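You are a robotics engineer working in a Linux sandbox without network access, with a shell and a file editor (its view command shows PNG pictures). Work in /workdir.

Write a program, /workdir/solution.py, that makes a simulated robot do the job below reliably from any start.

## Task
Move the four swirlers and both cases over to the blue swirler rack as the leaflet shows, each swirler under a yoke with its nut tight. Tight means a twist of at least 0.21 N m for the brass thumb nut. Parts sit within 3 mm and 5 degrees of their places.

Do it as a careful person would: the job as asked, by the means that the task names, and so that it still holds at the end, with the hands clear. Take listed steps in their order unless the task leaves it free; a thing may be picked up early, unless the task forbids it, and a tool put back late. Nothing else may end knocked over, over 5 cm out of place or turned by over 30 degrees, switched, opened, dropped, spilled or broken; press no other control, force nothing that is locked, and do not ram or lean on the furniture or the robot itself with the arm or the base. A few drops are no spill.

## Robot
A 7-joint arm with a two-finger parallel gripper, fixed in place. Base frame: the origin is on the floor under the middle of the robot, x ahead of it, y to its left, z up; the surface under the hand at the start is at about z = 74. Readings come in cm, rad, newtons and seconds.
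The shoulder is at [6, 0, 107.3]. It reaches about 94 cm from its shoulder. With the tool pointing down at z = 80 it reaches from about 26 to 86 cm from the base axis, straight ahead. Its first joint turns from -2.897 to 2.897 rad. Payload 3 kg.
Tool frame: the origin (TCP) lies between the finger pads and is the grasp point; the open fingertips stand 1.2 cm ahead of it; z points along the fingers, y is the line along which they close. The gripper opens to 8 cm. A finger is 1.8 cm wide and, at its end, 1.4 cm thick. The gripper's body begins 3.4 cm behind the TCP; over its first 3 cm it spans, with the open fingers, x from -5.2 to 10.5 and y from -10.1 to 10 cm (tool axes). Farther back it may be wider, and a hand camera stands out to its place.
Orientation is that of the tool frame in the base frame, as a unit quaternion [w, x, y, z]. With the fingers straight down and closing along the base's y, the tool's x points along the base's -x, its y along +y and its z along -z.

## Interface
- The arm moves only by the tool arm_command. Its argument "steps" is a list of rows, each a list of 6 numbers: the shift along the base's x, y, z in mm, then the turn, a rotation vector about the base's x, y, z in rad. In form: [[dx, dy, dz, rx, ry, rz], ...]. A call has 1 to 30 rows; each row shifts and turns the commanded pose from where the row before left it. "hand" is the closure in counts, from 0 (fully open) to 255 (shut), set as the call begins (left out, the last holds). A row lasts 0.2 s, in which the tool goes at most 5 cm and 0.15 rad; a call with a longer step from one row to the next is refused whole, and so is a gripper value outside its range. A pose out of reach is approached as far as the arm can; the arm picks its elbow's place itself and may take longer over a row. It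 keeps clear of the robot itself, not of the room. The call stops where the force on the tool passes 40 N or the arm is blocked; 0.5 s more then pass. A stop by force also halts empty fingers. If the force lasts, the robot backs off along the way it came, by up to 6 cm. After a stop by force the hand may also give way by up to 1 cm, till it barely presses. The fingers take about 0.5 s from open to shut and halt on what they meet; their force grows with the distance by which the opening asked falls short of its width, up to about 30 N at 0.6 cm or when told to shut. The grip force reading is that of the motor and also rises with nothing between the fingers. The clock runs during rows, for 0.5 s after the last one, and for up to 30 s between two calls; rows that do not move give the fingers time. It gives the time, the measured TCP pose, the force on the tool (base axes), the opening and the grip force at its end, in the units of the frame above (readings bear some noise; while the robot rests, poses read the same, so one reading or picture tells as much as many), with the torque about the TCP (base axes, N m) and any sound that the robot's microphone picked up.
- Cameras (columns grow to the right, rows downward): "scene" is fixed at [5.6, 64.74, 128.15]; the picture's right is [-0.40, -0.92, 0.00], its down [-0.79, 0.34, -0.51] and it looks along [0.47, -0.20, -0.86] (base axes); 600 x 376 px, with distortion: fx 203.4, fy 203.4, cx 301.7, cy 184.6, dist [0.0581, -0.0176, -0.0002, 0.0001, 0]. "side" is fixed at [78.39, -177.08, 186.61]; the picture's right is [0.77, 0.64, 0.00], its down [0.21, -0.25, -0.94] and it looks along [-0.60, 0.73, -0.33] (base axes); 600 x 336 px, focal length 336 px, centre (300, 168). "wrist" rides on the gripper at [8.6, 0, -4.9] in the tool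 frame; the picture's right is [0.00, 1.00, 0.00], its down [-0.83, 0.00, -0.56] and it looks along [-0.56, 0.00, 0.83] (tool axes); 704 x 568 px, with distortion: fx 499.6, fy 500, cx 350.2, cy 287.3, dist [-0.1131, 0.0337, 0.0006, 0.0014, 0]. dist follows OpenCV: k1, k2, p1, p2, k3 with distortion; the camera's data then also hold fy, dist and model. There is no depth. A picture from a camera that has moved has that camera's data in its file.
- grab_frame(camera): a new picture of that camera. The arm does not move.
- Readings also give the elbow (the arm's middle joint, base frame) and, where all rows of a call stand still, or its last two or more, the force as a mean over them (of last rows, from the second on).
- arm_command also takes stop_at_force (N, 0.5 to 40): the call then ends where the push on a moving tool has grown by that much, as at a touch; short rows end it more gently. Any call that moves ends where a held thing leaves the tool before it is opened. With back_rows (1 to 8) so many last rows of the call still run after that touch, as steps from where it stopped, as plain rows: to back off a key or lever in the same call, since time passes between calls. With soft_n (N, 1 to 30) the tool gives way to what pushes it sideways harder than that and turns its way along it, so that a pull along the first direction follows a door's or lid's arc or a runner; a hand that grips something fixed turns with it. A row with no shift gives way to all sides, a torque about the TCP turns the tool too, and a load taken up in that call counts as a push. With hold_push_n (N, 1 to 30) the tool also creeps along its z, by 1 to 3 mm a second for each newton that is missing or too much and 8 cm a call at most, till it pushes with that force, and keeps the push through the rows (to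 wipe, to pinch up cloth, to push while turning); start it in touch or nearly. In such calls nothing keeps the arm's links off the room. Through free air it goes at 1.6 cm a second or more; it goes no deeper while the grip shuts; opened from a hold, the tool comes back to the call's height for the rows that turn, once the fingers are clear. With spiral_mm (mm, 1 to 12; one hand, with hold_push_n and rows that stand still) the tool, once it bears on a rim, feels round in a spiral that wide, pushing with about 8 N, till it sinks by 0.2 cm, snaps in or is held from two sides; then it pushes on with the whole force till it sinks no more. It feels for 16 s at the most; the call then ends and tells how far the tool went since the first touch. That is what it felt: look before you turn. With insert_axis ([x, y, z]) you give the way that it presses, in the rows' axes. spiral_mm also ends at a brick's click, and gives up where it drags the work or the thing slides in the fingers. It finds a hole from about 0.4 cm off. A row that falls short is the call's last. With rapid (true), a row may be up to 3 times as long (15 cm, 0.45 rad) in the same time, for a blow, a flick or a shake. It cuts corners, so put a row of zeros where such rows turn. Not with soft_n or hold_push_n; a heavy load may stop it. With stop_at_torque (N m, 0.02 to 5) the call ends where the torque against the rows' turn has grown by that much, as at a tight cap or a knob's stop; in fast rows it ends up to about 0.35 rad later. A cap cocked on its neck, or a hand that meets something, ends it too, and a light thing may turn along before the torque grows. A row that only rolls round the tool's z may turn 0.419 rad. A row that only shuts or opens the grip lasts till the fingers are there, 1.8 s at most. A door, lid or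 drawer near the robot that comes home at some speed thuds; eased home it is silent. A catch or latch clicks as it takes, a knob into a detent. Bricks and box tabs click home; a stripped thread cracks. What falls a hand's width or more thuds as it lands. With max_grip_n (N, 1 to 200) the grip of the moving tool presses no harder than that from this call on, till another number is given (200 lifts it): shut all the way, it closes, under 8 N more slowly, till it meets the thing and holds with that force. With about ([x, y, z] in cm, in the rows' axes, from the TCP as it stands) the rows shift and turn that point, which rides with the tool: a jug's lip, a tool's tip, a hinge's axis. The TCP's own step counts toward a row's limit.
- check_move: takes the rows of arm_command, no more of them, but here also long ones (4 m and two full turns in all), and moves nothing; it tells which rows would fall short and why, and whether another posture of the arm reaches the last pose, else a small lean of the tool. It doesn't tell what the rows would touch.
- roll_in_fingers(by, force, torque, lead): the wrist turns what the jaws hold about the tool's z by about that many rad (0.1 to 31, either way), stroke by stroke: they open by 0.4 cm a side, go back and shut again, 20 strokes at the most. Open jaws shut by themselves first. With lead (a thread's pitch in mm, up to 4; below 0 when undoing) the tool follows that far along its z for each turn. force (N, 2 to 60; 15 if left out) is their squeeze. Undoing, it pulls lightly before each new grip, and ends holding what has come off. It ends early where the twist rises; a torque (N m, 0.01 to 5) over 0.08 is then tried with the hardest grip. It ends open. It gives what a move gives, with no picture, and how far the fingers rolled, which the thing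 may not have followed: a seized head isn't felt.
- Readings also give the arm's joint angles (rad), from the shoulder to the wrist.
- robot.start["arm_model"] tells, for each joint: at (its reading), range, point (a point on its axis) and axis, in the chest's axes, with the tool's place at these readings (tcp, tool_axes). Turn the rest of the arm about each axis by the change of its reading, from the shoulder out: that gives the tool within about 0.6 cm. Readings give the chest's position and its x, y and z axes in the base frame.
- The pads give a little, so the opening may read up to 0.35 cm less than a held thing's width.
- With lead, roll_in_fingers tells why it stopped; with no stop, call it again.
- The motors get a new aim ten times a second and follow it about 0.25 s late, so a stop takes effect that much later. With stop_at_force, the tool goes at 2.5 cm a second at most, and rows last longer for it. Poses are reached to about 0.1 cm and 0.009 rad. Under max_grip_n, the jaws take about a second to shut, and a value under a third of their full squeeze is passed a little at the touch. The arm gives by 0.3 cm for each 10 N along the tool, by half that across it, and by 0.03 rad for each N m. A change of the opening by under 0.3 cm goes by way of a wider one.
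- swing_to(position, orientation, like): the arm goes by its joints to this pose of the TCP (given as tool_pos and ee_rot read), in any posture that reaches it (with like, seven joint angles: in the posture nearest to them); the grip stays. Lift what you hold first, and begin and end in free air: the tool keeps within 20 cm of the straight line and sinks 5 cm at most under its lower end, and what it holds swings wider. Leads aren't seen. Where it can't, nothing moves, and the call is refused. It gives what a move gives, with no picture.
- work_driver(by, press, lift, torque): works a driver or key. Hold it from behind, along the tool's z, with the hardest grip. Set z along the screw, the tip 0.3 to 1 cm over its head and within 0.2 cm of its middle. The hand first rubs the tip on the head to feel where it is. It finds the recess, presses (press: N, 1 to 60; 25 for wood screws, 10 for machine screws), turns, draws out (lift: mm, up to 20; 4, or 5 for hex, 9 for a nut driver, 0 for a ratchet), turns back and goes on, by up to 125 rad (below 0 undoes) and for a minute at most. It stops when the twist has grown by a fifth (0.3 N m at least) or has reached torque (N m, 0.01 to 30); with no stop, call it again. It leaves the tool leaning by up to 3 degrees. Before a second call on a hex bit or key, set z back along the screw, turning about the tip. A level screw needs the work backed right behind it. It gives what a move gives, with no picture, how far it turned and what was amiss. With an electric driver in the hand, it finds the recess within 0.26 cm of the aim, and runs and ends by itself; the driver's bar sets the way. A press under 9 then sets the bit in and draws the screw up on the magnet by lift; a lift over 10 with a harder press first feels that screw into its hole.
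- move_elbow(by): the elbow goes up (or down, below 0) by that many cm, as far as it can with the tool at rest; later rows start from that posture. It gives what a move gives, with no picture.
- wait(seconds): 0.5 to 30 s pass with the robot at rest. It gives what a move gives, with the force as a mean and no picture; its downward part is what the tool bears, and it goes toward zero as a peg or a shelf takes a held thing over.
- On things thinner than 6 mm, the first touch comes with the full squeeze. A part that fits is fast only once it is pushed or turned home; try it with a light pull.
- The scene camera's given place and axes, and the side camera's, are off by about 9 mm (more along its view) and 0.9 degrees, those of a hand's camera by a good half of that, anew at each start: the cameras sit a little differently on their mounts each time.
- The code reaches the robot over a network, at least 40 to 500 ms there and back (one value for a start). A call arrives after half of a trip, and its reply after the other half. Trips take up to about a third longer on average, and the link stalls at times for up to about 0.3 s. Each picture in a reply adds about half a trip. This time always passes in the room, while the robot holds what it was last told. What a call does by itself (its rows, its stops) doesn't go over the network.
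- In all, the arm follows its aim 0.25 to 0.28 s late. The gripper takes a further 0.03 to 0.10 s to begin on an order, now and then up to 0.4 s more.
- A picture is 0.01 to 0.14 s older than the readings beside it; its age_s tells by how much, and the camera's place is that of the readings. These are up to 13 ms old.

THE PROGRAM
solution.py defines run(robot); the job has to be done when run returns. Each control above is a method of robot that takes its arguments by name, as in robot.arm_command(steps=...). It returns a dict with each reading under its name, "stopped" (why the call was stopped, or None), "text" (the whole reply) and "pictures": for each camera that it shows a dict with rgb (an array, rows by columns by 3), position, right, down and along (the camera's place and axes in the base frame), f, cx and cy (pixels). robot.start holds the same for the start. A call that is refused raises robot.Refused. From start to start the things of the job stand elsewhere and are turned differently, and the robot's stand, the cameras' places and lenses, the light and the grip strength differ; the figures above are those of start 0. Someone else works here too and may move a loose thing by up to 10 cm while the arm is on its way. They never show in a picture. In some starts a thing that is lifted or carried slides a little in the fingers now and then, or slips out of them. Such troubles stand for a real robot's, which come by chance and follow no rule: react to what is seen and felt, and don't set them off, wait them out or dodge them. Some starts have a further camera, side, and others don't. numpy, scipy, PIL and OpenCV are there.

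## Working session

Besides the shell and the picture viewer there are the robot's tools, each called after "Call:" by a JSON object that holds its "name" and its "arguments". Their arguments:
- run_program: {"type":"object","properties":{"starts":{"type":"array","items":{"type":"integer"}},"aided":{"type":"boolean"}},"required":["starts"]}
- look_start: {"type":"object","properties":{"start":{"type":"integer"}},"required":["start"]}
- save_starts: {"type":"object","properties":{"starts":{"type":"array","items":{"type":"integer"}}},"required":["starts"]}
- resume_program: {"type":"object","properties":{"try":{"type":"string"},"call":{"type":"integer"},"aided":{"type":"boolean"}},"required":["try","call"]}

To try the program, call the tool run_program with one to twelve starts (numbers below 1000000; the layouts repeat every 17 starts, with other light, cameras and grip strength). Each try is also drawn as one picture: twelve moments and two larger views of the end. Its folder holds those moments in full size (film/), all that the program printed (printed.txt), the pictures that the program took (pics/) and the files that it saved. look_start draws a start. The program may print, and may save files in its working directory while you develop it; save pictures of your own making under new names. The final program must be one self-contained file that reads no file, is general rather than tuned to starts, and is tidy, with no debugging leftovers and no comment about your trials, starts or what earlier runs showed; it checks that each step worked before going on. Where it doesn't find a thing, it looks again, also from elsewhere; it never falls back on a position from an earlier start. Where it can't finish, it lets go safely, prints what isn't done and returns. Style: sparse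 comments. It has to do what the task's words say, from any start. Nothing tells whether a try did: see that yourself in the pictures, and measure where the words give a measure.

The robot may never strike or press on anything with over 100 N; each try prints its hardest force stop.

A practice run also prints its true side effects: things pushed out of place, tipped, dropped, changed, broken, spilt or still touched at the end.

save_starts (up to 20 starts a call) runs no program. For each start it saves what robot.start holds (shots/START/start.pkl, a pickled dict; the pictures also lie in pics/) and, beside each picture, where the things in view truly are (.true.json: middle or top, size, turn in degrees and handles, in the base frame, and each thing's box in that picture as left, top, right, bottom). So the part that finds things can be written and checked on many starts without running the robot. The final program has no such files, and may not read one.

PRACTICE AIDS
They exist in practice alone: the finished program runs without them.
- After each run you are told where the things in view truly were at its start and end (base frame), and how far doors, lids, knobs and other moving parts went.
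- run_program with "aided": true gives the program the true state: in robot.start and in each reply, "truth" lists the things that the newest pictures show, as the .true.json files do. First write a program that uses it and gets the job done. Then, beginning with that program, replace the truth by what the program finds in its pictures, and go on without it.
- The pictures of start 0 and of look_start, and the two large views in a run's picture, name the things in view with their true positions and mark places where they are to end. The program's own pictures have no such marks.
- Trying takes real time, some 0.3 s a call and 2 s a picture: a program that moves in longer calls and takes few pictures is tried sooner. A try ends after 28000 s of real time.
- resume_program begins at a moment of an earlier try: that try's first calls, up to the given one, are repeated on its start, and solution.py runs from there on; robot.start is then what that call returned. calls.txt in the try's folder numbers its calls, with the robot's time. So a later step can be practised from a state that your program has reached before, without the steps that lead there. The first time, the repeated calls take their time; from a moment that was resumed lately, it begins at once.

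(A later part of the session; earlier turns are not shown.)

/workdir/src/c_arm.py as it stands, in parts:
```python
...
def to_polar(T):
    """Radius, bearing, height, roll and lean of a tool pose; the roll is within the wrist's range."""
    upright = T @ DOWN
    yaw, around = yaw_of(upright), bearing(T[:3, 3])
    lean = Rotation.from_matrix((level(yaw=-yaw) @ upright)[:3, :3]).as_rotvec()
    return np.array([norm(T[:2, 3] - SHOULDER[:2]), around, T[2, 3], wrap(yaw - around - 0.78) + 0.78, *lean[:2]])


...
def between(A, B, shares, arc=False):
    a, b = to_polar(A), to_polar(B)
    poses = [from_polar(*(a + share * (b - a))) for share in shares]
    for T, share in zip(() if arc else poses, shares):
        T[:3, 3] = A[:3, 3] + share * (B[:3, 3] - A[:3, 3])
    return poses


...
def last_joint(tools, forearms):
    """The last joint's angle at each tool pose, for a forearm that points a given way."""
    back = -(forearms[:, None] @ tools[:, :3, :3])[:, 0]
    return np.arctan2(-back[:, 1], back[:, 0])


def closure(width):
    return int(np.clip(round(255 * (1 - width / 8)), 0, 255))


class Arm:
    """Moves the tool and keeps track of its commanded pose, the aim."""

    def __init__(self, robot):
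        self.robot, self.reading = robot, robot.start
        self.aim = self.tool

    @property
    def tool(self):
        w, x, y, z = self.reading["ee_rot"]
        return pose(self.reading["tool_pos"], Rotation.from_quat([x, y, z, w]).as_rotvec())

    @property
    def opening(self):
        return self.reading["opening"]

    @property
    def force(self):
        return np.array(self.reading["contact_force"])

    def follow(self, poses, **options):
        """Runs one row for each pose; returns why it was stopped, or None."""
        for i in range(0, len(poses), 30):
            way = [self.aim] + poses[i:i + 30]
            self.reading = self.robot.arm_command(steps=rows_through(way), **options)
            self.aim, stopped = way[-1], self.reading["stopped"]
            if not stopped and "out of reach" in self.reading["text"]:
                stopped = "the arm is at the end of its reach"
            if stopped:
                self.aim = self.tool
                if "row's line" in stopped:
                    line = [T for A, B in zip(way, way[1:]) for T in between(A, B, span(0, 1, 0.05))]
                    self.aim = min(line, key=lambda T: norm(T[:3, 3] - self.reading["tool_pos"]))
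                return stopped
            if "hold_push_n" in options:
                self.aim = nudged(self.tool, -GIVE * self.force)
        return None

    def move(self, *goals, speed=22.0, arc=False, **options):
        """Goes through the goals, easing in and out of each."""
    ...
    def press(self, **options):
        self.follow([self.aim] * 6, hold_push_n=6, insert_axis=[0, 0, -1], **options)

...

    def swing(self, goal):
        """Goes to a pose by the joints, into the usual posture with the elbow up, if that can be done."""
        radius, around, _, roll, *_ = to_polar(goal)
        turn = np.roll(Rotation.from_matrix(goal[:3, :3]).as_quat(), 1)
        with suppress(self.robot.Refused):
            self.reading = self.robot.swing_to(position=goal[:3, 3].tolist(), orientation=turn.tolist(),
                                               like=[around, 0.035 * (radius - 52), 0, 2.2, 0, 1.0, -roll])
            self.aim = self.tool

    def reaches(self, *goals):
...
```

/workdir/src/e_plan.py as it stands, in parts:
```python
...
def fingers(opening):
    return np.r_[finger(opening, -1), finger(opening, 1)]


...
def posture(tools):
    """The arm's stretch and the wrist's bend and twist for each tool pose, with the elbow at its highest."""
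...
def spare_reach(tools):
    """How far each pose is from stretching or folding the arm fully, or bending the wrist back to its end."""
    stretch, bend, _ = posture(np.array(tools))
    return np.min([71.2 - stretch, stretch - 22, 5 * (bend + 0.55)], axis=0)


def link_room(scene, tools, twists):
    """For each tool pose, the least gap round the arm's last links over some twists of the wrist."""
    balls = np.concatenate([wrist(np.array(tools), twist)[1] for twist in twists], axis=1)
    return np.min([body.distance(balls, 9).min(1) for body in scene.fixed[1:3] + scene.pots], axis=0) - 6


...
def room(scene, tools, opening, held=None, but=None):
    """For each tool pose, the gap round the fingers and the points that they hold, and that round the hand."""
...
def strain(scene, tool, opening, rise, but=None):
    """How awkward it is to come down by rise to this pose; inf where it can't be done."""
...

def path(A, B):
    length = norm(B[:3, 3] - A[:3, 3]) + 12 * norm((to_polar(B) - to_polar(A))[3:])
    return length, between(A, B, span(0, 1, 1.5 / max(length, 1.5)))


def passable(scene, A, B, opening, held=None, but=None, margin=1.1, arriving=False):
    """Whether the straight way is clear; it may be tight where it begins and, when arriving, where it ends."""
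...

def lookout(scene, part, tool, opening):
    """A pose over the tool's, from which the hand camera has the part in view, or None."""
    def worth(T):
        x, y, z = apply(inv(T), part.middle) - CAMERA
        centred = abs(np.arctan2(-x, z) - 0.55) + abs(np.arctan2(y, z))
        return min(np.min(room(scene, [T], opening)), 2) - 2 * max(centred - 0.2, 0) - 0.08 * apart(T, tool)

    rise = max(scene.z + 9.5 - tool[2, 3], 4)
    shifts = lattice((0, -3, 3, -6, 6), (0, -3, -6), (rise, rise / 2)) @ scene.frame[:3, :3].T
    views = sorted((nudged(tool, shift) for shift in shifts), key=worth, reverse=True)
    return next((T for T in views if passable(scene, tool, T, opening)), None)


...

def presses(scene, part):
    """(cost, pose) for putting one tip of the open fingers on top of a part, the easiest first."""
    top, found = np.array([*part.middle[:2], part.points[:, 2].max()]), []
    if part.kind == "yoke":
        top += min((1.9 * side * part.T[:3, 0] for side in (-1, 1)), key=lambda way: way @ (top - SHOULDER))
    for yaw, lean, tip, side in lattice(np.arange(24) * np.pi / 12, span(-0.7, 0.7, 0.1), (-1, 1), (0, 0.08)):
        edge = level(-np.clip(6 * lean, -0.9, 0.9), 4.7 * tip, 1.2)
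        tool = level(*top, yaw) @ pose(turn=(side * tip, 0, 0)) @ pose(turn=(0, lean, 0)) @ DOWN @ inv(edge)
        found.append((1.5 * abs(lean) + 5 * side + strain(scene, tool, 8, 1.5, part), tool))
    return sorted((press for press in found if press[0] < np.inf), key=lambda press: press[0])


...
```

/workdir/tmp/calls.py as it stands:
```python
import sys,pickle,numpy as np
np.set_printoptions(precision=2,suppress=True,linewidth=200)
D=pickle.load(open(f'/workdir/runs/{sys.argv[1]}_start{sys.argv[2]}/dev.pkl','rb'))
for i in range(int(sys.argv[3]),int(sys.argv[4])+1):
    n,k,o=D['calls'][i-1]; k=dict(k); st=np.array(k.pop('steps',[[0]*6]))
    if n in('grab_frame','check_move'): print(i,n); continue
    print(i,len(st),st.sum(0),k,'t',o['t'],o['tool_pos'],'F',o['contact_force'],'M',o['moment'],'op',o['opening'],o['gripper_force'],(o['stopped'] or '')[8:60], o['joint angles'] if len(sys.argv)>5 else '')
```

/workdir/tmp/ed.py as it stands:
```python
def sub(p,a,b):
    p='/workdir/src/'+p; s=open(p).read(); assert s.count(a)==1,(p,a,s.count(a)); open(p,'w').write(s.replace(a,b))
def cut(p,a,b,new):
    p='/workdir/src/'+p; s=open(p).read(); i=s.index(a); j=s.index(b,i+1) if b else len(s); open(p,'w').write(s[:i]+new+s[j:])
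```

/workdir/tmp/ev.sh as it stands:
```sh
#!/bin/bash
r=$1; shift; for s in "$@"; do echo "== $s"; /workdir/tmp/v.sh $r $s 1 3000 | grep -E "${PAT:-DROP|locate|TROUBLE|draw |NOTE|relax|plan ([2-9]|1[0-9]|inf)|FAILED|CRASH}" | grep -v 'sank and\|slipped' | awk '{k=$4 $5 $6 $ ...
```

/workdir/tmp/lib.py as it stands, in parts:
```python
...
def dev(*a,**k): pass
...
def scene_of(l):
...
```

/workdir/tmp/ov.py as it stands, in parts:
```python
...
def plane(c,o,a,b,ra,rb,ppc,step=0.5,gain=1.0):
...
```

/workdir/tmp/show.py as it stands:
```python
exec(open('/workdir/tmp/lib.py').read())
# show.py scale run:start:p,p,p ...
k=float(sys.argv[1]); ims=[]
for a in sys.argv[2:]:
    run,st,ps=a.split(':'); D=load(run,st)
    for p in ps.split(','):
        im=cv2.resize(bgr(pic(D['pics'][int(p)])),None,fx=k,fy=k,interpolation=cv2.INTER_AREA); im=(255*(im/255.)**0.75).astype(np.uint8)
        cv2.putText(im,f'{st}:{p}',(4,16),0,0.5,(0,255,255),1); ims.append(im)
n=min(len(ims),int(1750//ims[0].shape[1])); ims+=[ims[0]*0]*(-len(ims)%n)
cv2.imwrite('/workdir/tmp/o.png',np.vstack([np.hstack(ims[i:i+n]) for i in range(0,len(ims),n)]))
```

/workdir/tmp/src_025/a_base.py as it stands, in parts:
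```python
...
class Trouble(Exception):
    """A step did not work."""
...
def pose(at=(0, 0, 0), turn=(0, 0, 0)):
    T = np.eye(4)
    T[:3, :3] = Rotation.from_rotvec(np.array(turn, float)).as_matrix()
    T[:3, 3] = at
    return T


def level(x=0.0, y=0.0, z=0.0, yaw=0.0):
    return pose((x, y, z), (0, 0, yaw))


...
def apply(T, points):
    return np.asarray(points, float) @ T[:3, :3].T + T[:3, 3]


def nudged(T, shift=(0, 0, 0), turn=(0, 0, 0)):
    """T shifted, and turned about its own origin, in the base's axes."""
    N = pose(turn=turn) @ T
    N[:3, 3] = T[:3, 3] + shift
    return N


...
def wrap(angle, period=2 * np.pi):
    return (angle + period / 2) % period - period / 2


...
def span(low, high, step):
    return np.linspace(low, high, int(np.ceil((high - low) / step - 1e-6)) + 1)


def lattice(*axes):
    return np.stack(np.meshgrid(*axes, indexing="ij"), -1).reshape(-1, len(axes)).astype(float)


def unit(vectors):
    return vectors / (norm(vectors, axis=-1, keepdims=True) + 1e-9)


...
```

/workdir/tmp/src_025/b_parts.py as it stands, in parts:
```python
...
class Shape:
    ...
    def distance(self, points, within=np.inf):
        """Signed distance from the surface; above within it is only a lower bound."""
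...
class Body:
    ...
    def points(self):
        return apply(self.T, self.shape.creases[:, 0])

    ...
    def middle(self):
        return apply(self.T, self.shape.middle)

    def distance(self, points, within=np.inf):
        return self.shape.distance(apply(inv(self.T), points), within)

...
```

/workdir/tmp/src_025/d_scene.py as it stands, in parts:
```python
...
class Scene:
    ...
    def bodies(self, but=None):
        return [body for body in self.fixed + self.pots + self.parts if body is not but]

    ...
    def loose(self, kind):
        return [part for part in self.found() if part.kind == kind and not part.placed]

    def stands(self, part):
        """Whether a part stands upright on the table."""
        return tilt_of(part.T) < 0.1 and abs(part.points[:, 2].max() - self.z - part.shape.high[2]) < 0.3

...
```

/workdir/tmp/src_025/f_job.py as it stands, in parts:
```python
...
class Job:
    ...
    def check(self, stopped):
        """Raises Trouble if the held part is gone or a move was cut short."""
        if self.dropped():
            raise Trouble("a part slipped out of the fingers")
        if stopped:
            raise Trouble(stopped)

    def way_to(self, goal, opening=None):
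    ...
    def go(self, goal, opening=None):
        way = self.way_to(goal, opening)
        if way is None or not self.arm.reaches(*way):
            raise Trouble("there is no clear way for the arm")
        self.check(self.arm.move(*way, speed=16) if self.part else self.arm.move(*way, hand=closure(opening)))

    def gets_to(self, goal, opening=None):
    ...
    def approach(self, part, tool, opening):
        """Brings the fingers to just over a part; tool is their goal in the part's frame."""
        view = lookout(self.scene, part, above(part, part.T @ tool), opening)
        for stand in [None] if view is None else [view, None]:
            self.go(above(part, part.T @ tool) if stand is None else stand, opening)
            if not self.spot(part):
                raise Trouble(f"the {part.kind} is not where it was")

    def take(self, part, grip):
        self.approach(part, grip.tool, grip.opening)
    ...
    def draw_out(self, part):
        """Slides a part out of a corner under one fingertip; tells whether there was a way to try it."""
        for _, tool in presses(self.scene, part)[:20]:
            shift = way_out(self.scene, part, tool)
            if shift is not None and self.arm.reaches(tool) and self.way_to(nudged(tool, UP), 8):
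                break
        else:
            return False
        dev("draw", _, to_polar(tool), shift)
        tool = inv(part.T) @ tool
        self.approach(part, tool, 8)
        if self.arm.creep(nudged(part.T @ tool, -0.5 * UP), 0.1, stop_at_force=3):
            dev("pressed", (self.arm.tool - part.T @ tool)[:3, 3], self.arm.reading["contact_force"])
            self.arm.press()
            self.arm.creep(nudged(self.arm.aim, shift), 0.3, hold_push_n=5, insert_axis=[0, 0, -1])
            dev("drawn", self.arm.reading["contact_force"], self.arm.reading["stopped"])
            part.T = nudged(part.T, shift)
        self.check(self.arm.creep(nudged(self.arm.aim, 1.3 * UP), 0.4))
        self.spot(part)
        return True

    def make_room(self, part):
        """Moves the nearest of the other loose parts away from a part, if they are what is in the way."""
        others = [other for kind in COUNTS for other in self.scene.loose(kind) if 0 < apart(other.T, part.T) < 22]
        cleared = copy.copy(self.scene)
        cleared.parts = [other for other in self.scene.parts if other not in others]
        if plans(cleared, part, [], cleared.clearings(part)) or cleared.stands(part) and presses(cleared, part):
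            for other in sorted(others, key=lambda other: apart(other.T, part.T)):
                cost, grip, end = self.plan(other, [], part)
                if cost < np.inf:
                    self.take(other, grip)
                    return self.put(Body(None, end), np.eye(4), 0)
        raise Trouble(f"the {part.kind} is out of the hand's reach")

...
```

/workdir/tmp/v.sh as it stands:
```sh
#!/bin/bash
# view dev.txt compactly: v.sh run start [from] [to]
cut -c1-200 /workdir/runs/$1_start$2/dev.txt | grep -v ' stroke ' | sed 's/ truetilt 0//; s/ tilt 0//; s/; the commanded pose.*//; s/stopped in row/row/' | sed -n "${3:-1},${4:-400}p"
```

```bash
cd /workdir && cat > tmp/e1.py <<'E'
exec(open('/workdir/tmp/ed.py').read())
sub('e_plan.py','''def path(A, B):
    length = norm(B[:3, 3] - A[:3, 3]) + 12 * norm((to_polar(B) - to_polar(A))[3:])
    return length, between(A, B, span(0, 1, 1.5 / max(length, 1.5)))
''','''def path(A, B, step=1.5):
    length = norm(B[:3, 3] - A[:3, 3]) + 12 * norm((to_polar(B) - to_polar(A))[3:])
    return length, between(A, B, span(0, 1, step / max(length, step)))
''')
sub('e_plan.py','''def lookout(scene''','''def stages(scene, way):
    """Splits a way into runs, which are short where a badly placed forearm might meet something."""
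    runs = [[]]
    for A, B in zip(way, way[1:]):
        tools = path(A, B, 4.5)[1][1:]
        tight = link_room(scene, tools, (-0.75, 0, 0.75)) < 0.5
        for i, T in enumerate(tools):
            runs += [[]] * int(tight[i])
            if tight[i:i + 2].any() or T is tools[-1]:
                runs[-1].append(T)
    return [run for run in runs if run]


def lookout(scene''')
sub('f_job.py','''        self.check(self.arm.move(*way, speed=16) if self.part else self.arm.move(*way, hand=closure(opening)))
''','''        options = {"speed": 16} if self.part else {"hand": closure(opening)}
        for stage in stages(self.scene, [self.arm.aim] + way):
            self.mind_forearm(stage[0])
            self.check(self.arm.move(*stage, **options))

    def mind_forearm(self, goal):
        """Raises the elbow while the forearm would have less room on the way to a goal than was planned."""
        tools = np.array(path(self.arm.aim, goal)[1])
        usual = posture(tools)[2]
        planned = min(link_room(self.scene, tools, (0, usual)).min(), 2)
        for _ in range(6):
            if link_room(self.scene, tools, [usual + self.arm.twist - usual[0]]).min() < planned - 0.3:
                dev("elbow", planned, link_room(self.scene, tools, [usual + self.arm.twist - usual[0]]).min(), usual[0], self.arm.twist)
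                self.arm.raise_elbow()
''')
sub('f_job.py','''                raise Trouble(f"the {part.kind} is not where it was")
''','''                raise Trouble(f"the {part.kind} is not where it was")
        self.mind_forearm(part.T @ tool)
''')
sub('f_job.py','''            raise Trouble(stopped)
''','''            raise Trouble(stopped.split(": ")[-1].split(";")[0])
''')
sub('c_arm.py','''                stopped = "the arm is at the end of its reach"
''','''                stopped = "the arm is at the end of its reach"
            if not stopped and "leant on" in self.reading["text"]:
                stopped = "the arm has touched something"
''')
sub('c_arm.py','''    def swing(self, goal):''','''    @property
    def twist(self):
        """How far the wrist is turned about the tool's axis, out of the arm's plane."""
        tools = self.tool[None]
        return wrap(self.reading["joint angles"][6] - last_joint(tools, tools[:, :3, 3] - SHOULDER)[0])

    def raise_elbow(self):
        with suppress(self.robot.Refused):
            self.reading = self.robot.move_elbow(by=5)

    def swing(self, goal):''')
E
python3 tmp/e1.py; tmp/v.sh 025 75 1 3000 | grep -n -A200 'draw ' | grep -v 'seek\|gauge' | cut -c1-170 | head -75
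```

```text
96:776s c487 p69 draw 3.20 [82.92 0.47 76.66 2.14 -0.08 0.30] [1.53 -3.70 0.00]
97-786s c490 p70 spot 0.94 0.06 | nut [28.05 17.75 0.80] err [-0.02 0.05 0.03]
98-788s c493 p71 spot 0.94 0.02 | nut [28.06 17.73 0.80] err [-0.03 0.03 0.03]
99-792s c494 p71 pressed [0.04 0.01 0.04] [-0.20 -0.70 0.00]
100-797s c496 p71 drawn [-3.30 3.00 5.70] None
101-799s c498 p72 spot 0.00 0.00 | nut [31.75 16.20 0.80] err [1.30 -2.77 -0.27] truetilt 40
102-812s c507 p75 locate 3 0.91 | nut [28.80 17.41 1.07] tilt 40 err [0.07 0.18 -0.01] truetilt 40
103-812s c507 p75 plan inf None None | nut [28.80 17.41 1.07] tilt 40
104:812s c510 p75 draw 1.89 [82.06 0.51 77.66 1.33 -0.08 -0.40] [-1.53 -3.70 0.00]
105-821s c513 p76 spot 0.91 0.04 | nut [28.78 17.39 1.07] tilt 40 err [0.04 0.17 -0.01] truetilt 40
106-824s c516 p77 spot 0.83 0.21 | nut [28.68 17.54 1.07] tilt 40 err [0.08 0.36 -0.01] truetilt 40
107-830s c519 p78 spot 0.49 1.35 | nut [28.11 17.12 1.07] tilt 40 err [-0.12 -0.25 0.29]
108-830s c519 p78 plan inf None None | nut [28.11 17.12 1.07] tilt 40
109:830s c521 p78 draw 1.44 [87.65 0.45 78.08 0.33 0.00 -0.60] [-0.00 -4.00 0.00]
110-836s c524 p79 spot 0.46 0.39 | nut [27.94 17.14 1.07] tilt 40 err [-0.23 -0.11 0.29]
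111-839s c527 p80 spot 0.47 0.77 | nut [28.13 17.08 1.07] tilt 40 err [-0.13 -0.28 0.29]
112-839s c527 p80 TROUBLE the nut is not where it was
113-839s c527 p80 plan inf None None | nut [28.13 17.08 1.07] tilt 40
114:839s c529 p80 draw 1.42 [87.62 0.45 78.08 0.33 0.00 -0.60] [-0.00 -4.00 0.00]
115-844s c532 p81 spot 0.54 0.23 | nut [28.07 17.14 1.07] tilt 40 err [-0.13 -0.20 0.29]
116-846s c535 p82 spot 0.46 0.28 | nut [28.13 16.98 1.07] tilt 40 err [-0.20 -0.35 0.29]
117-852s c538 p83 spot 0.46 0.13 | nut [28.11 17.08 1.07] tilt 40 err [-0.15 -0.27 0.29]
118-852s c538 p83 plan inf None None | nut [28.11 17.08 1.07] tilt 40
119:852s c540 p83 draw 1.43 [87.61 0.45 78.08 0.33 0.00 -0.60] [-0.00 -4.00 0.00]
120-857s c543 p84 spot 0.53 0.14 | nut [28.07 17.19 1.07] tilt 40 err [-0.10 -0.16 0.29]
121-860s c546 p85 spot 0.47 0.31 | nut [28.14 17.07 1.07] tilt 40 err [-0.13 -0.30 0.29]
122-865s c549 p86 spot 0.00 0.00 | nut [28.14 17.07 1.07] tilt 40 err [-0.13 -0.30 0.29]
123-878s c558 p89 locate 3 0.88 | nut [28.01 17.43 0.80] err [0.05 0.08 0.03]
124-878s c558 p89 plan inf None None | nut [28.01 17.43 0.80]
125:878s c559 p89 draw 2.82 [82.67 0.47 76.66 2.14 -0.08 0.30] [1.53 -3.70 0.00]
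126-889s c562 p90 spot 0.96 0.07 | nut [27.95 17.47 0.80] err [0.04 0.15 0.03]
127-891s c565 p91 spot 0.96 0.05 | nut [27.96 17.41 0.80] err [0.00 0.11 0.03]
128-895s c566 p91 pressed [0.06 -0.08 0.05] [-0.10 0.10 0.50]
129-901s c568 p91 drawn [-1.00 3.10 4.10] None
130-902s c570 p92 spot 0.00 0.00 | nut [31.65 15.88 0.80] err [1.63 -3.29 0.03]
131-915s c579 p95 locate 3 0.89 | nut [28.09 17.11 0.80] err [-0.02 0.09 0.03]
132-915s c579 p95 plan inf None None | nut [28.09 17.11 0.80]
133:915s c580 p95 draw 1.93 [82.39 0.47 76.66 2.14 -0.08 0.30] [1.53 -3.70 0.00]
134-927s c583 p96 spot 0.98 0.02 | nut [28.07 17.10 0.80] err [-0.03 0.10 0.03]
135-930s c586 p97 spot 0.91 0.02 | nut [28.06 17.09 0.80] err [-0.05 0.10 0.03]
136-933s c587 p97 pressed [-0.06 -0.28 0.04] [0.20 0.40 0.10]
137-938s c589 p97 drawn [-5.00 2.60 5.20] None
138-940s c591 p98 spot 0.00 0.00 | nut [31.76 15.55 0.80] err [1.08 -3.00 -0.27] truetilt 40
139-953s c600 p101 locate 3 0.91 | nut [28.82 17.03 1.07] tilt 40 err [0.04 0.12 -0.01] truetilt 40
140-953s c600 p101 plan inf None None | nut [28.82 17.03 1.07] tilt 40
141:953s c601 p101 draw 1.26 [82.55 0.46 77.61 2.15 -0.08 0.30] [1.53 -3.70 0.00]
142-962s c604 p102 spot 0.94 0.05 | nut [28.78 17.01 1.07] tilt 40 err [0.00 0.14 -0.01] truetilt 40
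143-965s c607 p103 spot 0.99 0.06 | nut [28.80 16.98 1.07] tilt 40 err [-0.00 0.10 -0.01] truetilt 40
144-970s c608 p103 pressed [0.20 0.13 -0.26] [0.50 -0.20 0.20]
145-975s c610 p103 drawn [-3.00 4.40 5.40] None
146-977s c612 p104 spot 0.00 0.00 | nut [32.50 15.45 1.07] tilt 40 err [1.93 -3.80 -0.01] truetilt 40
147-990s c621 p107 locate 3 0.92 | nut [28.43 16.89 1.09] tilt 40 err [0.07 0.10 0.02] truetilt 40
148-990s c621 p107 plan inf None None | nut [28.43 16.89 1.09] tilt 40
149:990s c622 p107 draw 1.30 [82.37 0.46 77.57 2.15 -0.08 0.20] [1.53 -3.70 0.00]
150-1000s c625 p108 spot 0.86 0.06 | nut [28.43 16.85 1.09] tilt 40 err [0.04 0.07 0.02] truetilt 40
151-1003s c628 p109 spot 0.86 0.07 | nut [28.38 16.86 1.09] tilt 40 err [0.01 0.11 0.02] truetilt 40
152-1009s c631 p110 spot 0.00 0.00 | nut [28.38 16.86 1.09] tilt 40 err [0.71 -0.29 0.32]
153-1022s c640 p113 locate 3 0.89 | nut [27.65 16.63 0.80] err [0.05 0.07 0.03]
154-1022s c640 p113 plan inf None None | nut [27.65 16.63 0.80]
155:1022s c641 p113 draw 1.21 [81.90 0.47 76.60 2.14 -0.08 0.20] [1.53 -3.70 0.00]
156-1033s c644 p114 spot 0.93 0.05 | nut [27.60 16.65 0.80] err [0.04 0.11 0.03]
157-1036s c647 p115 spot 0.92 0.05 | nut [27.63 16.61 0.80] err [0.03 0.07 0.03]
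158-1040s c648 p115 pressed [0.03 -0.02 0.04] [0.60 0.40 0.20]
159-1045s c650 p115 drawn [-3.30 2.60 6.50] None
160-1047s c652 p116 spot 0.00 0.00 | nut [31.32 15.08 0.80] err [1.56 -3.43 0.03]
161-1060s c661 p119 locate 3 0.86 | nut [27.76 16.45 0.80] err [0.00 0.06 0.03]
162-1060s c661 p119 plan inf None None | nut [27.76 16.45 0.80]
163:1060s c662 p119 draw 1.17 [81.76 0.47 76.60 2.14 -0.08 0.20] [1.53 -3.70 0.00]
164-1071s c665 p120 spot 0.93 0.04 | nut [27.74 16.49 0.80] err [0.02 0.10 0.03]
165-1074s c668 p121 spot 0.90 0.05 | nut [27.72 16.44 0.80] err [-0.03 0.08 0.03]
166-1077s c669 p121 pressed [0.09 -0.03 0.02] [-0.30 -0.90 0.90]
167-1083s c671 p121 drawn [-4.50 3.30 6.30] None
168-1084s c673 p122 spot 0.00 0.00 | nut [31.42 14.91 0.80] err [1.60 -3.42 0.03]
169-1098s c682 p125 locate 3 0.89 | nut [27.81 16.27 0.80] err [0.01 0.09 0.03]
170-1098s c682 p125 plan inf None None | nut [27.81 16.27 0.80]
```

```bash
cd /workdir && for f in runs/0{15,16,17,18,19,25}_*/dev.txt; do awk -v f=$(echo $f | cut -d/ -f2) '$4=="draw"{d=$0; sub(/.*draw /,"",d)} $4=="drawn"{F=$5" "$6" "$7; w=1} $4=="spot"&&w{w=0; print f,d,"F",F,"->",$5,$6,$8,$NF}' $f; done | sed 's/\(\.[0-9]\)[0-9]\([] ]\)/\1\2/g' | awk '{c[$1]++; if(c[$1]<5 || $0!~/-> 0.0/)print}'
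```

```text
015_start11 2.2 [75.8 0.6 76.6 -0.1 0.0 -0.3] [-0.0 -2.0 0.0] F [-0.4 2.2 5.9] -> 0.9 0.5 nut 0
015_start11 0.6 [74.9 0.6 77.0 -0.1 -0.0 -0.3] [-0.7 -1.8 0.0] F [1.6 0.7 5.1] -> 0.8 0.0 nut 0
015_start11 0.1 [72.0 0.6 76.8 -0.3 0.0 -0.1] [2.9 -6.3 0.0] F [-0.3 -0.4 -0.5] -> 0.0 0.0 nut 0
015_start4 0.2 [67.5 0.5 79.0 1.8 -0.0 -0.0] [2.9 -6.3 0.0] F [0.2 1.5 4.5] -> 0.8 0.1 pin 0.5
015_start7 3.1 [82.8 0.4 76.6 2.1 -0.0 0.3] [-1.0 -6.9 0.0] F [0.3 2.6 3.8] -> 0.5 0.8 nut 0
017_start12 0.0 [41.1 1.2 76.2 0.0 -0.0 -0.0] [-2.8 -2.8 0.0] F [0.9 1.6 3.5] -> 0.8 0.7 yoke -0.3
017_start12 0.0 [47.5 1.2 76.8 -0.5 0.0 -0.0] [-2.8 -2.8 0.0] F [-1.2 0.8 0.9] -> 0.0 0.0 nut 180
017_start12 0.0 [46.8 1.2 76.8 -0.5 0.0 -0.0] [-2.8 -2.8 0.0] F [-0.1 -0.2 -0.5] -> 0.0 0.0 nut 180
017_start12 0.0 [45.3 1.2 76.8 -0.2 -0.0 -0.0] [-2.8 -2.8 0.0] F [0.8 -1.5 5.3] -> 0.5 1.4 nut 180
017_start12 0.0 [42.4 1.3 76.8 -0.0 -0.0 -0.0] [-2.8 -2.8 0.0] F [0.2 -0.9 5.2] -> 0.5 1.0 nut 180
017_start12 0.0 [40.9 1.3 76.8 -0.0 -0.0 -0.0] [-2.8 -2.8 0.0] F [-0.1 -2.1 3.6] -> 0.5 1.2 nut 180
017_start12 0.0 [39.3 1.3 76.8 -0.0 -0.0 -0.0] [-1.4 -1.4 0.0] F [1.3 1.6 6.5] -> 0.5 0.5 nut 178
017_start15 0.0 [50.4 -0.3 77.9 -0.1 0.0 -0.0] [-4.0 0.0 0.0] F [0.0 -0.4 2.3] -> 0.4 0.4 nut 90
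017_start15 0.0 [49.5 -0.3 77.9 0.1 0.0 -0.0] [-1.5 -3.7 0.0] F [0.2 -0.9 0.0] -> 0.0 0.0 nut 180
017_start15 0.0 [49.9 -0.4 76.9 0.1 0.0 -0.0] [-0.7 -1.8 0.0] F [0.0 1.9 4.4] -> 0.5 0.5 nut 179
017_start15 0.0 [50.1 -0.4 76.9 0.1 0.0 -0.0] [-1.5 -3.7 0.0] F [0.1 -1.4 2.4] -> 0.0 0.0 nut 180
017_start15 0.0 [49.1 -0.3 76.8 0.0 0.0 -0.0] [-1.4 -1.4 0.0] F [1.9 1.4 2.8] -> 0.9 1.2 nut 180
017_start9 0.0 [41.9 0.9 76.8 0.1 -0.0 -0.0] [-3.7 -1.5 0.0] F [0.6 -0.6 0.3] -> 0.0 0.0 nut 180
017_start9 0.0 [40.5 0.9 76.8 0.0 -0.0 -0.0] [-1.8 -0.7 0.0] F [3.5 0.8 6.2] -> 0.6 1.3 nut 180
018_start21 0.2 [67.7 0.5 79.0 1.8 -0.0 -0.0] [2.8 -2.8 0.0] F [-0.6 -0.1 5.8] -> 0.8 0.1 pin -0.2
018_start29 0.0 [41.0 1.2 76.2 0.0 -0.0 -0.0] [-2.8 -2.8 0.0] F [-0.3 1.0 6.3] -> 0.8 0.7 yoke -0.1
018_start32 0.0 [34.5 0.2 78.0 0.0 -0.0 -0.0] [-4.0 0.0 0.0] F [-0.7 1.0 0.8] -> 0.4 1.1 nut 90
018_start32 0.0 [33.7 0.2 78.0 0.0 -0.0 -0.0] [-4.0 0.0 0.0] F [0.1 0.8 0.6] -> 0.4 1.0 nut 90
018_start32 0.0 [32.7 0.2 78.0 0.0 -0.0 -0.0] [-3.7 1.5 0.0] F [0.4 0.2 -0.8] -> 0.0 0.0 nut 90
018_start33 0.0 [51.1 -0.3 79.6 0.1 0.0 -0.0] [-0.0 -4.0 0.0] F [0.9 1.4 6.0] -> 0.8 0.1 target 0.1
018_start33 0.0 [51.9 -0.2 79.6 0.0 0.0 -0.0] [-0.0 -4.0 0.0] F [0.8 2.2 4.3] -> 0.8 0.2 target -0.1
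019_start51 2.1 [77.8 0.4 76.7 2.9 -0.0 0.6] [-1.5 -3.7 0.0] F [1.4 3.0 4.9] -> 0.9 0.0 nut 0
019_start61 0.7 [72.8 0.4 77.1 -0.1 0.0 -0.4] [-0.0 -4.0 0.0] F [-0.6 2.9 5.3] -> 0.8 0.1 nut 0
019_start63 0.0 [41.0 1.2 76.2 0.0 -0.0 -0.0] [-2.8 -2.8 0.0] F [0.2 1.1 4.8] -> 0.8 0.8 yoke 0.3
025_start69 0.0 [37.0 0.2 76.2 0.0 -0.0 -0.0] [-4.0 0.0 0.0] F [0.7 -0.2 5.4] -> 0.7 0.4 yoke -0.2
025_start70 0.0 [44.0 0.8 76.2 -0.2 -0.0 -0.0] [-2.8 -2.8 0.0] F [1.8 0.7 6.7] -> 0.7 0.8 yoke 0.1
025_start72 0.2 [67.5 0.5 79.0 1.8 -0.0 -0.0] [2.8 -2.8 0.0] F [-0.5 1.0 5.5] -> 0.8 0.1 pin 0.5
025_start74 0.0 [43.3 0.8 76.2 0.2 -0.0 -0.0] [-2.8 -2.8 0.0] F [0.5 1.6 5.8] -> 0.8 1.3 yoke 0.4
025_start75 3.2 [82.9 0.4 76.6 2.1 -0.0 0.3] [1.5 -3.7 0.0] F [-3.3 3.0 5.7] -> 0.0 0.0 nut 40
025_start75 2.8 [82.6 0.4 76.6 2.1 -0.0 0.3] [1.5 -3.7 0.0] F [-1.0 3.1 4.1] -> 0.0 0.0 nut 0
025_start75 1.9 [82.3 0.4 76.6 2.1 -0.0 0.3] [1.5 -3.7 0.0] F [-5.0 2.6 5.2] -> 0.0 0.0 nut 40
025_start75 1.2 [82.5 0.4 77.6 2.1 -0.0 0.3] [1.5 -3.7 0.0] F [-3.0 4.4 5.4] -> 0.0 0.0 nut 40
025_start75 1.1 [81.6 0.4 76.6 2.1 -0.0 0.2] [1.5 -3.7 0.0] F [-1.0 2.1 4.8] -> 0.9 0.1 nut 0
025_start79 1.1 [75.6 0.6 76.7 -0.1 0.0 -0.4] [1.8 -0.7 0.0] F [-1.2 0.6 6.1] -> 0.8 0.2 nut 0
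025_start79 1.2 [76.5 0.6 76.7 -0.1 0.0 -0.5] [-0.0 -4.0 0.0] F [-0.7 2.2 4.2] -> 0.9 0.2 nut 0
025_start80 0.0 [41.1 1.2 76.2 0.0 -0.0 -0.0] [-2.8 -2.8 0.0] F [0.6 0.7 5.1] -> 0.8 0.9 yoke 0.6
```

```bash
cd /workdir && python3 tmp/calls.py 025 75 492 498; python3 tmp/calls.py 025 75 566 569; python3 tmp/show.py 0.6 025:75:71,72,91,92; tmp/v.sh 025 75 1 3000 | sed -n '170,215p' | grep -v 'seek\|gauge' | cut -c1-150; tmp/ev.sh 015 7; PAT='draw|press|plan|spot' N=300 tmp/ev.sh 015 7 | grep -A9 'draw '
```

```text
492 4 [-21.15  21.77 -57.99   0.     0.     0.  ] {'hand': 0} t 788.1 [79.99, 37.49, 77.71] F [0.7, -0.2, -0.6] M [-0.01, 0.0, -0.02] op 7.97 0.1  
493 grab_frame
494 16 [ -0.07  -0.21 -15.68   0.     0.     0.  ] {'stop_at_force': 3} t 791.8 [79.95, 37.63, 76.7] F [-0.2, -0.7, 0.0] M [0.02, 0.04, 0.01] op 7.97 0.0 in row 12: the force on the tool changed by as much  
495 6 [0. 0. 0. 0. 0. 0.] {'hold_push_n': 6, 'insert_axis': [0, 0, -1]} t 793.7 [80.03, 37.67, 76.6] F [-2.9, -0.6, 5.4] M [0.19, -0.06, 0.1] op 8.02 0.0  
496 14 [ 15.31 -36.96   0.     0.     0.     0.  ] {'hold_push_n': 5, 'insert_axis': [0, 0, -1]} t 797.3 [81.38, 34.11, 75.83] F [-3.3, 3.0, 5.7] M [-0.16, 0.21, -0.24] op 8.02 0.1  
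497 4 [ 0.  0. 13.  0.  0.  0.] {} t 798.8 [81.55, 33.96, 76.84] F [0.2, 0.3, -0.2] M [0.02, 0.01, 0.01] op 8.0 0.2  
498 grab_frame
566 16 [ -0.35  -0.4  -15.68   0.     0.    -0.  ] {'stop_at_force': 3} t 895.0 [79.7, 37.42, 76.71] F [-0.1, 0.1, 0.5] M [0.01, 0.02, -0.01] op 8.0 0.1 in row 12: the force on the tool changed by as much  
567 6 [0. 0. 0. 0. 0. 0.] {'hold_push_n': 6, 'insert_axis': [0, 0, -1]} t 897.0 [79.78, 37.47, 76.63] F [-1.4, -1.4, 5.7] M [0.21, -0.07, 0.06] op 7.94 0.0  
568 14 [ 15.31 -36.96   0.     0.     0.     0.  ] {'hold_push_n': 5, 'insert_axis': [0, 0, -1]} t 900.6 [81.16, 34.09, 75.87] F [-1.0, 3.1, 4.1] M [-0.09, 0.14, -0.18] op 7.94 0.0  
569 4 [ 0.  0. 13.  0.  0.  0.] {} t 902.1 [81.26, 33.88, 76.89] F [-0.8, -0.1, 0.4] M [0.0, 0.01, -0.01] op 8.01 0.1  
1098s c682 p125 plan inf None None | nut [27.81 16.27 0.80]
1098s c683 p125 draw 1.12 [81.60 0.47 76.60 2.14 -0.08 0.20] [1.53 -3.70 0.00]
1110s c686 p126 spot 0.94 0.06 | nut [27.78 16.32 0.80] err [0.03 0.15 0.03]
1113s c689 p127 spot 0.92 0.07 | nut [27.80 16.25 0.80] err [-0.00 0.09 0.03]
1116s c690 p127 pressed [-0.04 0.06 0.02] [-0.10 0.60 -0.30]
1122s c692 p127 drawn [-1.00 2.10 4.80] None
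1124s c694 p128 spot 0.92 0.11 | nut [31.48 14.61 0.80] err [0.04 0.02 0.03]
1124s c696 p128 plan 2.92 [84.74 0.46 76.15 2.20 -0.14 0.40] 2.80 | nut [31.48 14.61 0.80]
1128s c699 p129 spot 0.90 0.03 | nut [31.47 14.63 0.80] err [0.04 0.05 0.03]
1131s c702 p130 spot 0.90 0.01 | nut [31.48 14.64 0.80] err [0.06 0.05 0.03]
1135s c704 p130 closed 2.70 40.90 [-0.10 0.10 0.00]
1153s c711 p132 lowered -0.02 [-0.04 -0.04] [0.30 -0.40 0.20]
1163s c717 p133 confirm 0.92 0.03 | nut [-10.19 5.23 7.00] err [0.01 0.06 0.03]
1287s c787 p133 twist 0.32 -0.23 2.76 -0.20 [-0.40 -0.60 1.50] row 7: the torque grew by the amount as
1292s c792 p134 confirm 0.97 0.00 | nut [-10.20 5.20 6.30] err [0.07 0.09 0.03]
1292s c793 p134 plan 0.95 [64.57 0.40 77.63 0.16 0.00 -0.00] 7 | target case [28.59 -5.94 1.88]
1298s c796 p135 spot 0.00 0.00 | target case [28.59 -5.94 1.88] err [4.34 3.09 0.00] dyaw 1.8
1298s c796 p135 TROUBLE the target case is not where it was
1309s c805 p138 locate 3 0.79 | target case [27.67 -11.15 1.88] err [0.01 0.06 0.00] dyaw 0.6
1309s c806 p138 plan 0.95 [59.42 0.38 77.63 0.16 -0.00 -0.00] 7 | target case [27.67 -11.15 1.88]
1317s c809 p139 spot 0.84 0.03 | target case [27.69 -11.14 1.88] err [0.03 0.04 0.00] dyaw 0.4
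1319s c812 p140 spot 0.89 0.06 | target case [27.70 -11.12 1.88] err [0.05 0.06 0.00] dyaw -0.1
1324s c814 p140 closed 6.89 40.80 [0.60 -0.10 0.50]
1335s c820 p142 lowered 0.12 [0.02 0.09] [0.70 -0.40 0.30]
1343s c826 p143 confirm 0.89 0.06 | target case [17.15 0.01 3.38] err [0.05 0.09 0.00] dyaw 0.1
1343s c827 p143 plan 1.16 [79.75 0.31 77.61 0.40 0.00 -0.30] 4.40 | pin case [40.42 6.95 1.88]
1348s c830 p144 spot 0.96 0.09 | pin case [40.39 7.02 1.88] err [0.05 0.12 0.00] dyaw -0.3
1350s c833 p145 spot 0.93 0.06 | pin case [40.40 7.08 1.88] err [0.10 0.16 0.00] dyaw -0.3
1354s c835 p145 closed 4.35 41.30 [-0.40 0.00 -0.40]
1370s c842 p147 lowered 0.06 [0.05 0.01] [0.30 0.90 0.70]
1376s c848 p148 confirm 0.92 0.06 | pin case [-17.21 -0.06 3.38] err [-0.00 0.12 0.00] dyaw -0.1
1381s c854 p150 confirm 0.84 0.04 | swirler [3.39 -0.04 4.58] err [-0.02 0.06 0.01]
1381s c854 p150 confirm 0.85 0.03 | swirler [10.18 -0.03 4.58] err [-0.00 0.07 0.01]
1381s c854 p150 confirm 0.94 0.06 | swirler [-10.19 -0.06 4.58] err [0.06 0.04 0.01]
1381s c854 p150 confirm 0.73 0.06 | yoke [-10.15 -0.03 5.00] err [-0.00 0.03 0.03] dyaw -0.1
1381s c854 p150 confirm 0.89 0.06 | swirler [-3.41 -0.06 4.58] err [0.05 0.04 0.01]
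1381s c854 p150 confirm 0.71 0.05 | yoke [-3.37 -0.03 5.00] err [0.00 0.04 0.03] dyaw 0.1
1381s c854 p150 confirm 0.78 0.09 | yoke [10.27 -0.06 5.00] err [-0.06 -0.01 0.03] dyaw 0.2
1381s c854 p150 confirm 0.75 0.06 | yoke [3.44 -0.04 5.00] err [0.02 0.02 0.03] dyaw -0.1
1381s c854 p150 confirm 0.93 0.02 | nut [-3.41 5.19 6.30] err [-0.04 0.06 0.03]
== 7
50s c27 p12 TROUBLE the swirler is not where it was
800s c441 p68 plan inf None None | nut [28.0 17.8 0.80]
800s c443 p68 draw 3.1 [82.8 0.4 76.6 2.1 -0.0 0.30] [-1.0 -6.9 0.00]
842s c456 p72 TROUBLE the nut is not where it was
800s c443 p68 draw 3.1 [82.8 0.4 76.6 2.1 -0.0 0.30] [-1.0 -6.9 0.00]
815s c445 p69 spot 0.9 0.1 | nut [27.9 17.8 0.80]
817s c447 p70 spot 0.8 0.0 | nut [27.9 17.8 0.80]
821s c448 p70 pressed [-0.0 0.0 0.08] [0.4 -0.4 0.80]
829s c450 p70 drawn [0.3 2.6 3.80] None
830s c452 p71 spot 0.5 0.8 | nut [33.0 12.6 0.80]
830s c454 p71 plan 1.5 [83.1 0.4 75.6 -0.6 -0.0 -0.40] 2.8 | nut [33.0 12.6 0.80]
842s c456 p72 spot 0.9 0.9 | nut [32.0 12.5 0.80]
842s c457 p72 plan 1.2 [82.7 0.4 75.6 -0.7 -0.0 -0.30] 2.8 | nut [32.0 12.5 0.80]
846s c459 p73 spot 0.9 0.0 | nut [32.0 12.5 0.80]
```

View /workdir/tmp/o.png

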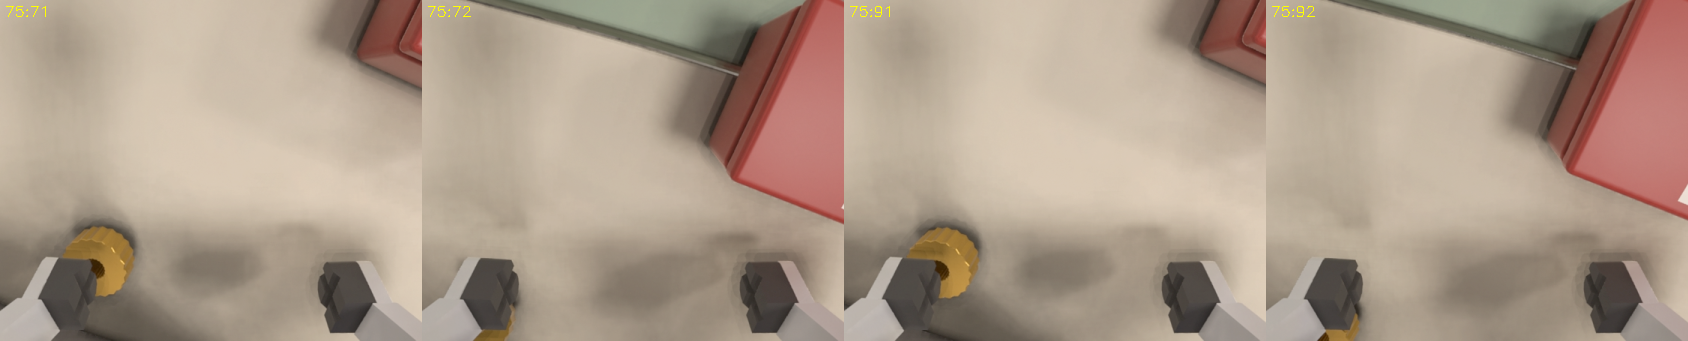

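```bash
cd /workdir && cat > tmp/e1.py <<'E'
exec(open('/workdir/tmp/ed.py').read())
cut('e_plan.py','def presses(',None,'''def presses(scene, part, heading):
    """Poses that put one tip of the open fingers on a part, best behind its middle lest it tip; the easiest first."""
    top, found = np.array([*part.middle[:2], part.points[:, 2].max()]), []
    if part.kind == "yoke":
        top += min((1.9 * side * part.T[:3, 0] for side in (-1, 1)), key=lambda way: way @ (top - SHOULDER))
    backs = (0.4, 0.2, 0) if part.kind == "nut" else [0]
    for yaw, lean, tip, side in lattice(np.arange(24) * np.pi / 12, span(-0.7, 0.7, 0.1), (-1, 1), (0, 0.08)):
        edge = level(-np.clip(6 * lean, -0.9, 0.9), 4.7 * tip, 1.2)
        centred = level(*top, yaw) @ pose(turn=(side * tip, 0, 0)) @ pose(turn=(0, lean, 0)) @ DOWN @ inv(edge)
        for back in backs:
            tool = nudged(centred, -back * heading)
            cost = 1.5 * abs(lean) + 5 * side - 5 * back + strain(scene, tool, 8, 1.5, part)
            if cost < np.inf:
                found.append((cost, tool))
                break
    return [tool for _, tool in sorted(found, key=lambda press: press[0])]


def ways_out(scene, part):
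    """Shifts over the table that give a part more room, the best first."""
    def worth(shift):
        there = np.array([[*(part.middle + shift)[:2], scene.z + 3]])
        return (sum(min(body.distance(there, 20)[0], 12) for body in (scene.rack, scene.backdrop))
                + min(2, *(body.distance(part.points + shift, 3).min() for body in scene.bodies(part)))
                - 0.25 * max(norm(there - SHOULDER), 65))

    shifts = [shift for length in (2, 4) for shift in rim(0, 0, 0, 0, length, 0, 2)[0]
              if scene.bare[norm((scene.cells - part.middle - shift)[:, :2], axis=1) < 4.5].mean() > 0.6
              and worth(shift) > worth(0) + 1]
    return sorted(shifts, key=worth, reverse=True)


def slides(scene, part):
    """(pose, shift) for sliding a part out of a tight spot under one fingertip, the easiest first."""
    shifts = ways_out(scene, part)
    for tool in presses(scene, part, unit(shifts[0]))[:20] if shifts else ():
        load = apply(inv(tool), part.points)
        for shift in shifts:
            if passable(scene, tool, nudged(tool, shift), 8, load, part, 0.35):
                yield tool, shift
                break
''')
cut('f_job.py','''        for _, tool in presses(''','''        tool = inv(part.T) @ tool''','''        for tool, shift in slides(self.scene, part):
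            if self.arm.reaches(tool) and self.way_to(nudged(tool, UP), 8):
                break
        else:
            return False
        dev("draw", strain(self.scene, tool, 8, 1.5, part), to_polar(tool), shift)
''')
sub('f_job.py','cleared.stands(part) and presses(cleared, part):','cleared.stands(part) and any(slides(cleared, part)):')
E
python3 tmp/e1.py; cat > tmp/t26.py <<'E'
exec(open('/workdir/tmp/lib.py').read())
import time
for run,s,p in (('025',75,70),('025',78,72),('025',79,None),('019',51,None),('025',71,75)):
    D=load(run,s)
    if p is None: p=int([l for l in open(f'runs/{run}_start{s}/dev.txt') if ' draw ' in l][0].split()[2][1:])+1
    sc=scene_of(D['pics'][p]); nut=max(sc.loose('nut'),key=lambda n:apply(inv(sc.rack.T),n.middle)[1]); t=time.time(); h=unit(ways_out(sc,nut)[0])
    print(s,apply(inv(sc.rack.T),nut.middle),h)
    for tool,shift in itertools.islice(slides(sc,nut),5):
        tips=apply(tool,fingers(8)); tips=tips[norm((tips-nut.middle)[:,:2],axis=1)<3]; low=tips[tips[:,2]<tips[:,2].min()+0.12].mean(0)
        print('  ',to_polar(tool).round(2),shift.round(1),'back',((nut.middle-low)@h).round(2),'room',np.ravel(room(sc,[tool],8,but=nut)).round(2),link_room(sc,[tool],(0,posture(tool[None])[2])).round(2),'reach',spare_reach([tool]).round(2),f'{time.time()-t:.1f}s')
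E
export OMP_NUM_THREADS=1 OPENBLAS_NUM_THREADS=1; python3 tmp/t26.py
```

```text
75 [28.083 17.708  0.8  ] [ 0.383 -0.924  0.   ]
   [82.94  0.47 76.66  2.13 -0.08  0.3 ] [ 1.5 -3.7  0. ] back 0.2 room [3.   0.37] [0.37] reach [0.24] 2.2s
   [83.85  0.46 76.66  2.41 -0.08  0.3 ] [-0. -4.  0.] back 0.2 room [3.   0.74] [1.89] reach [0.16] 2.2s
   [88.06  0.45 77.13  3.47 -0.    0.7 ] [ 1.5 -3.7  0. ] back 0.0 room [3.   0.42] [4.36] reach [0.02] 2.3s
78 [27.795 23.96   0.8  ] [-0. -1.  0.]
   [72.92  0.4  77.09 -0.14  0.   -0.4 ] [-0. -4.  0.] back 0.4 room [2.63 0.84] [0.84] reach [3.54] 8.0s
   [71.81  0.4  76.66  2.73 -0.08  0.3 ] [-0. -4.  0.] back 0.4 room [3.   1.01] [1.01] reach [4.09] 8.0s
   [72.78  0.4  77.12  3.   -0.    0.5 ] [ 1.5 -3.7  0. ] back 0.4 room [2.38 0.85] [0.85] reach [2.76] 8.0s
   [72.76  0.4  76.74  2.98 -0.08  0.5 ] [-0. -4.  0.] back 0.4 room [2.68 1.29] [1.57] reach [2.65] 8.0s
   [72.91  0.4  76.71 -0.15  0.08 -0.4 ] [-0. -4.  0.] back 0.4 room [2.94 0.6 ] [0.6] reach [3.43] 8.0s
79 [24.117 25.482  0.8  ] [ 0.383 -0.924  0.   ]
   [75.73  0.66 76.71 -0.15  0.08 -0.4 ] [ 0.8 -1.8  0. ] back 0.2 room [0.21 0.95] [0.95] reach [3.79] 7.0s
   [75.54  0.66 76.74 -0.15  0.08 -0.5 ] [ 1.8 -0.8  0. ] back -0.0 room [0.3  0.91] [0.91] reach [3.] 7.1s
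51 [28.678 25.879  0.8  ] [-0.383 -0.924  0.   ]
   [78.96  0.47 76.76  3.16 -0.09  0.7 ] [-1.5 -3.7  0. ] back 0.0 room [2.47 0.46] [0.64] reach [2.05] 5.9s
71 [28.174 23.151  0.8  ] [-0. -1.  0.]
   [79.37  0.55 76.98 -0.29 -0.   -0.2 ] [-0. -4.  0.] back 0.48 room [1.85 1.12] [1.12] reach [3.38] 5.4s
   [79.24  0.55 77.03 -0.29 -0.   -0.3 ] [-0. -4.  0.] back 0.4 room [1.64 0.93] [2.02] reach [4.96] 5.4s
   [79.35  0.55 76.6  -0.3   0.08 -0.2 ] [-0. -4.  0.] back 0.27 room [1.88 0.91] [1.49] reach [3.71] 5.4s
   [79.19  0.55 76.49 -0.3   0.08 -0.1 ] [-0. -4.  0.] back 0.2 room [1.81 0.74] [0.74] reach [2.26] 5.4s
   [75.54  0.63 76.6   1.48 -0.08 -0.2 ] [-0. -4.  0.] back 0.44 room [1.21 0.8 ] [1.03] reach [5.39] 5.4s
```

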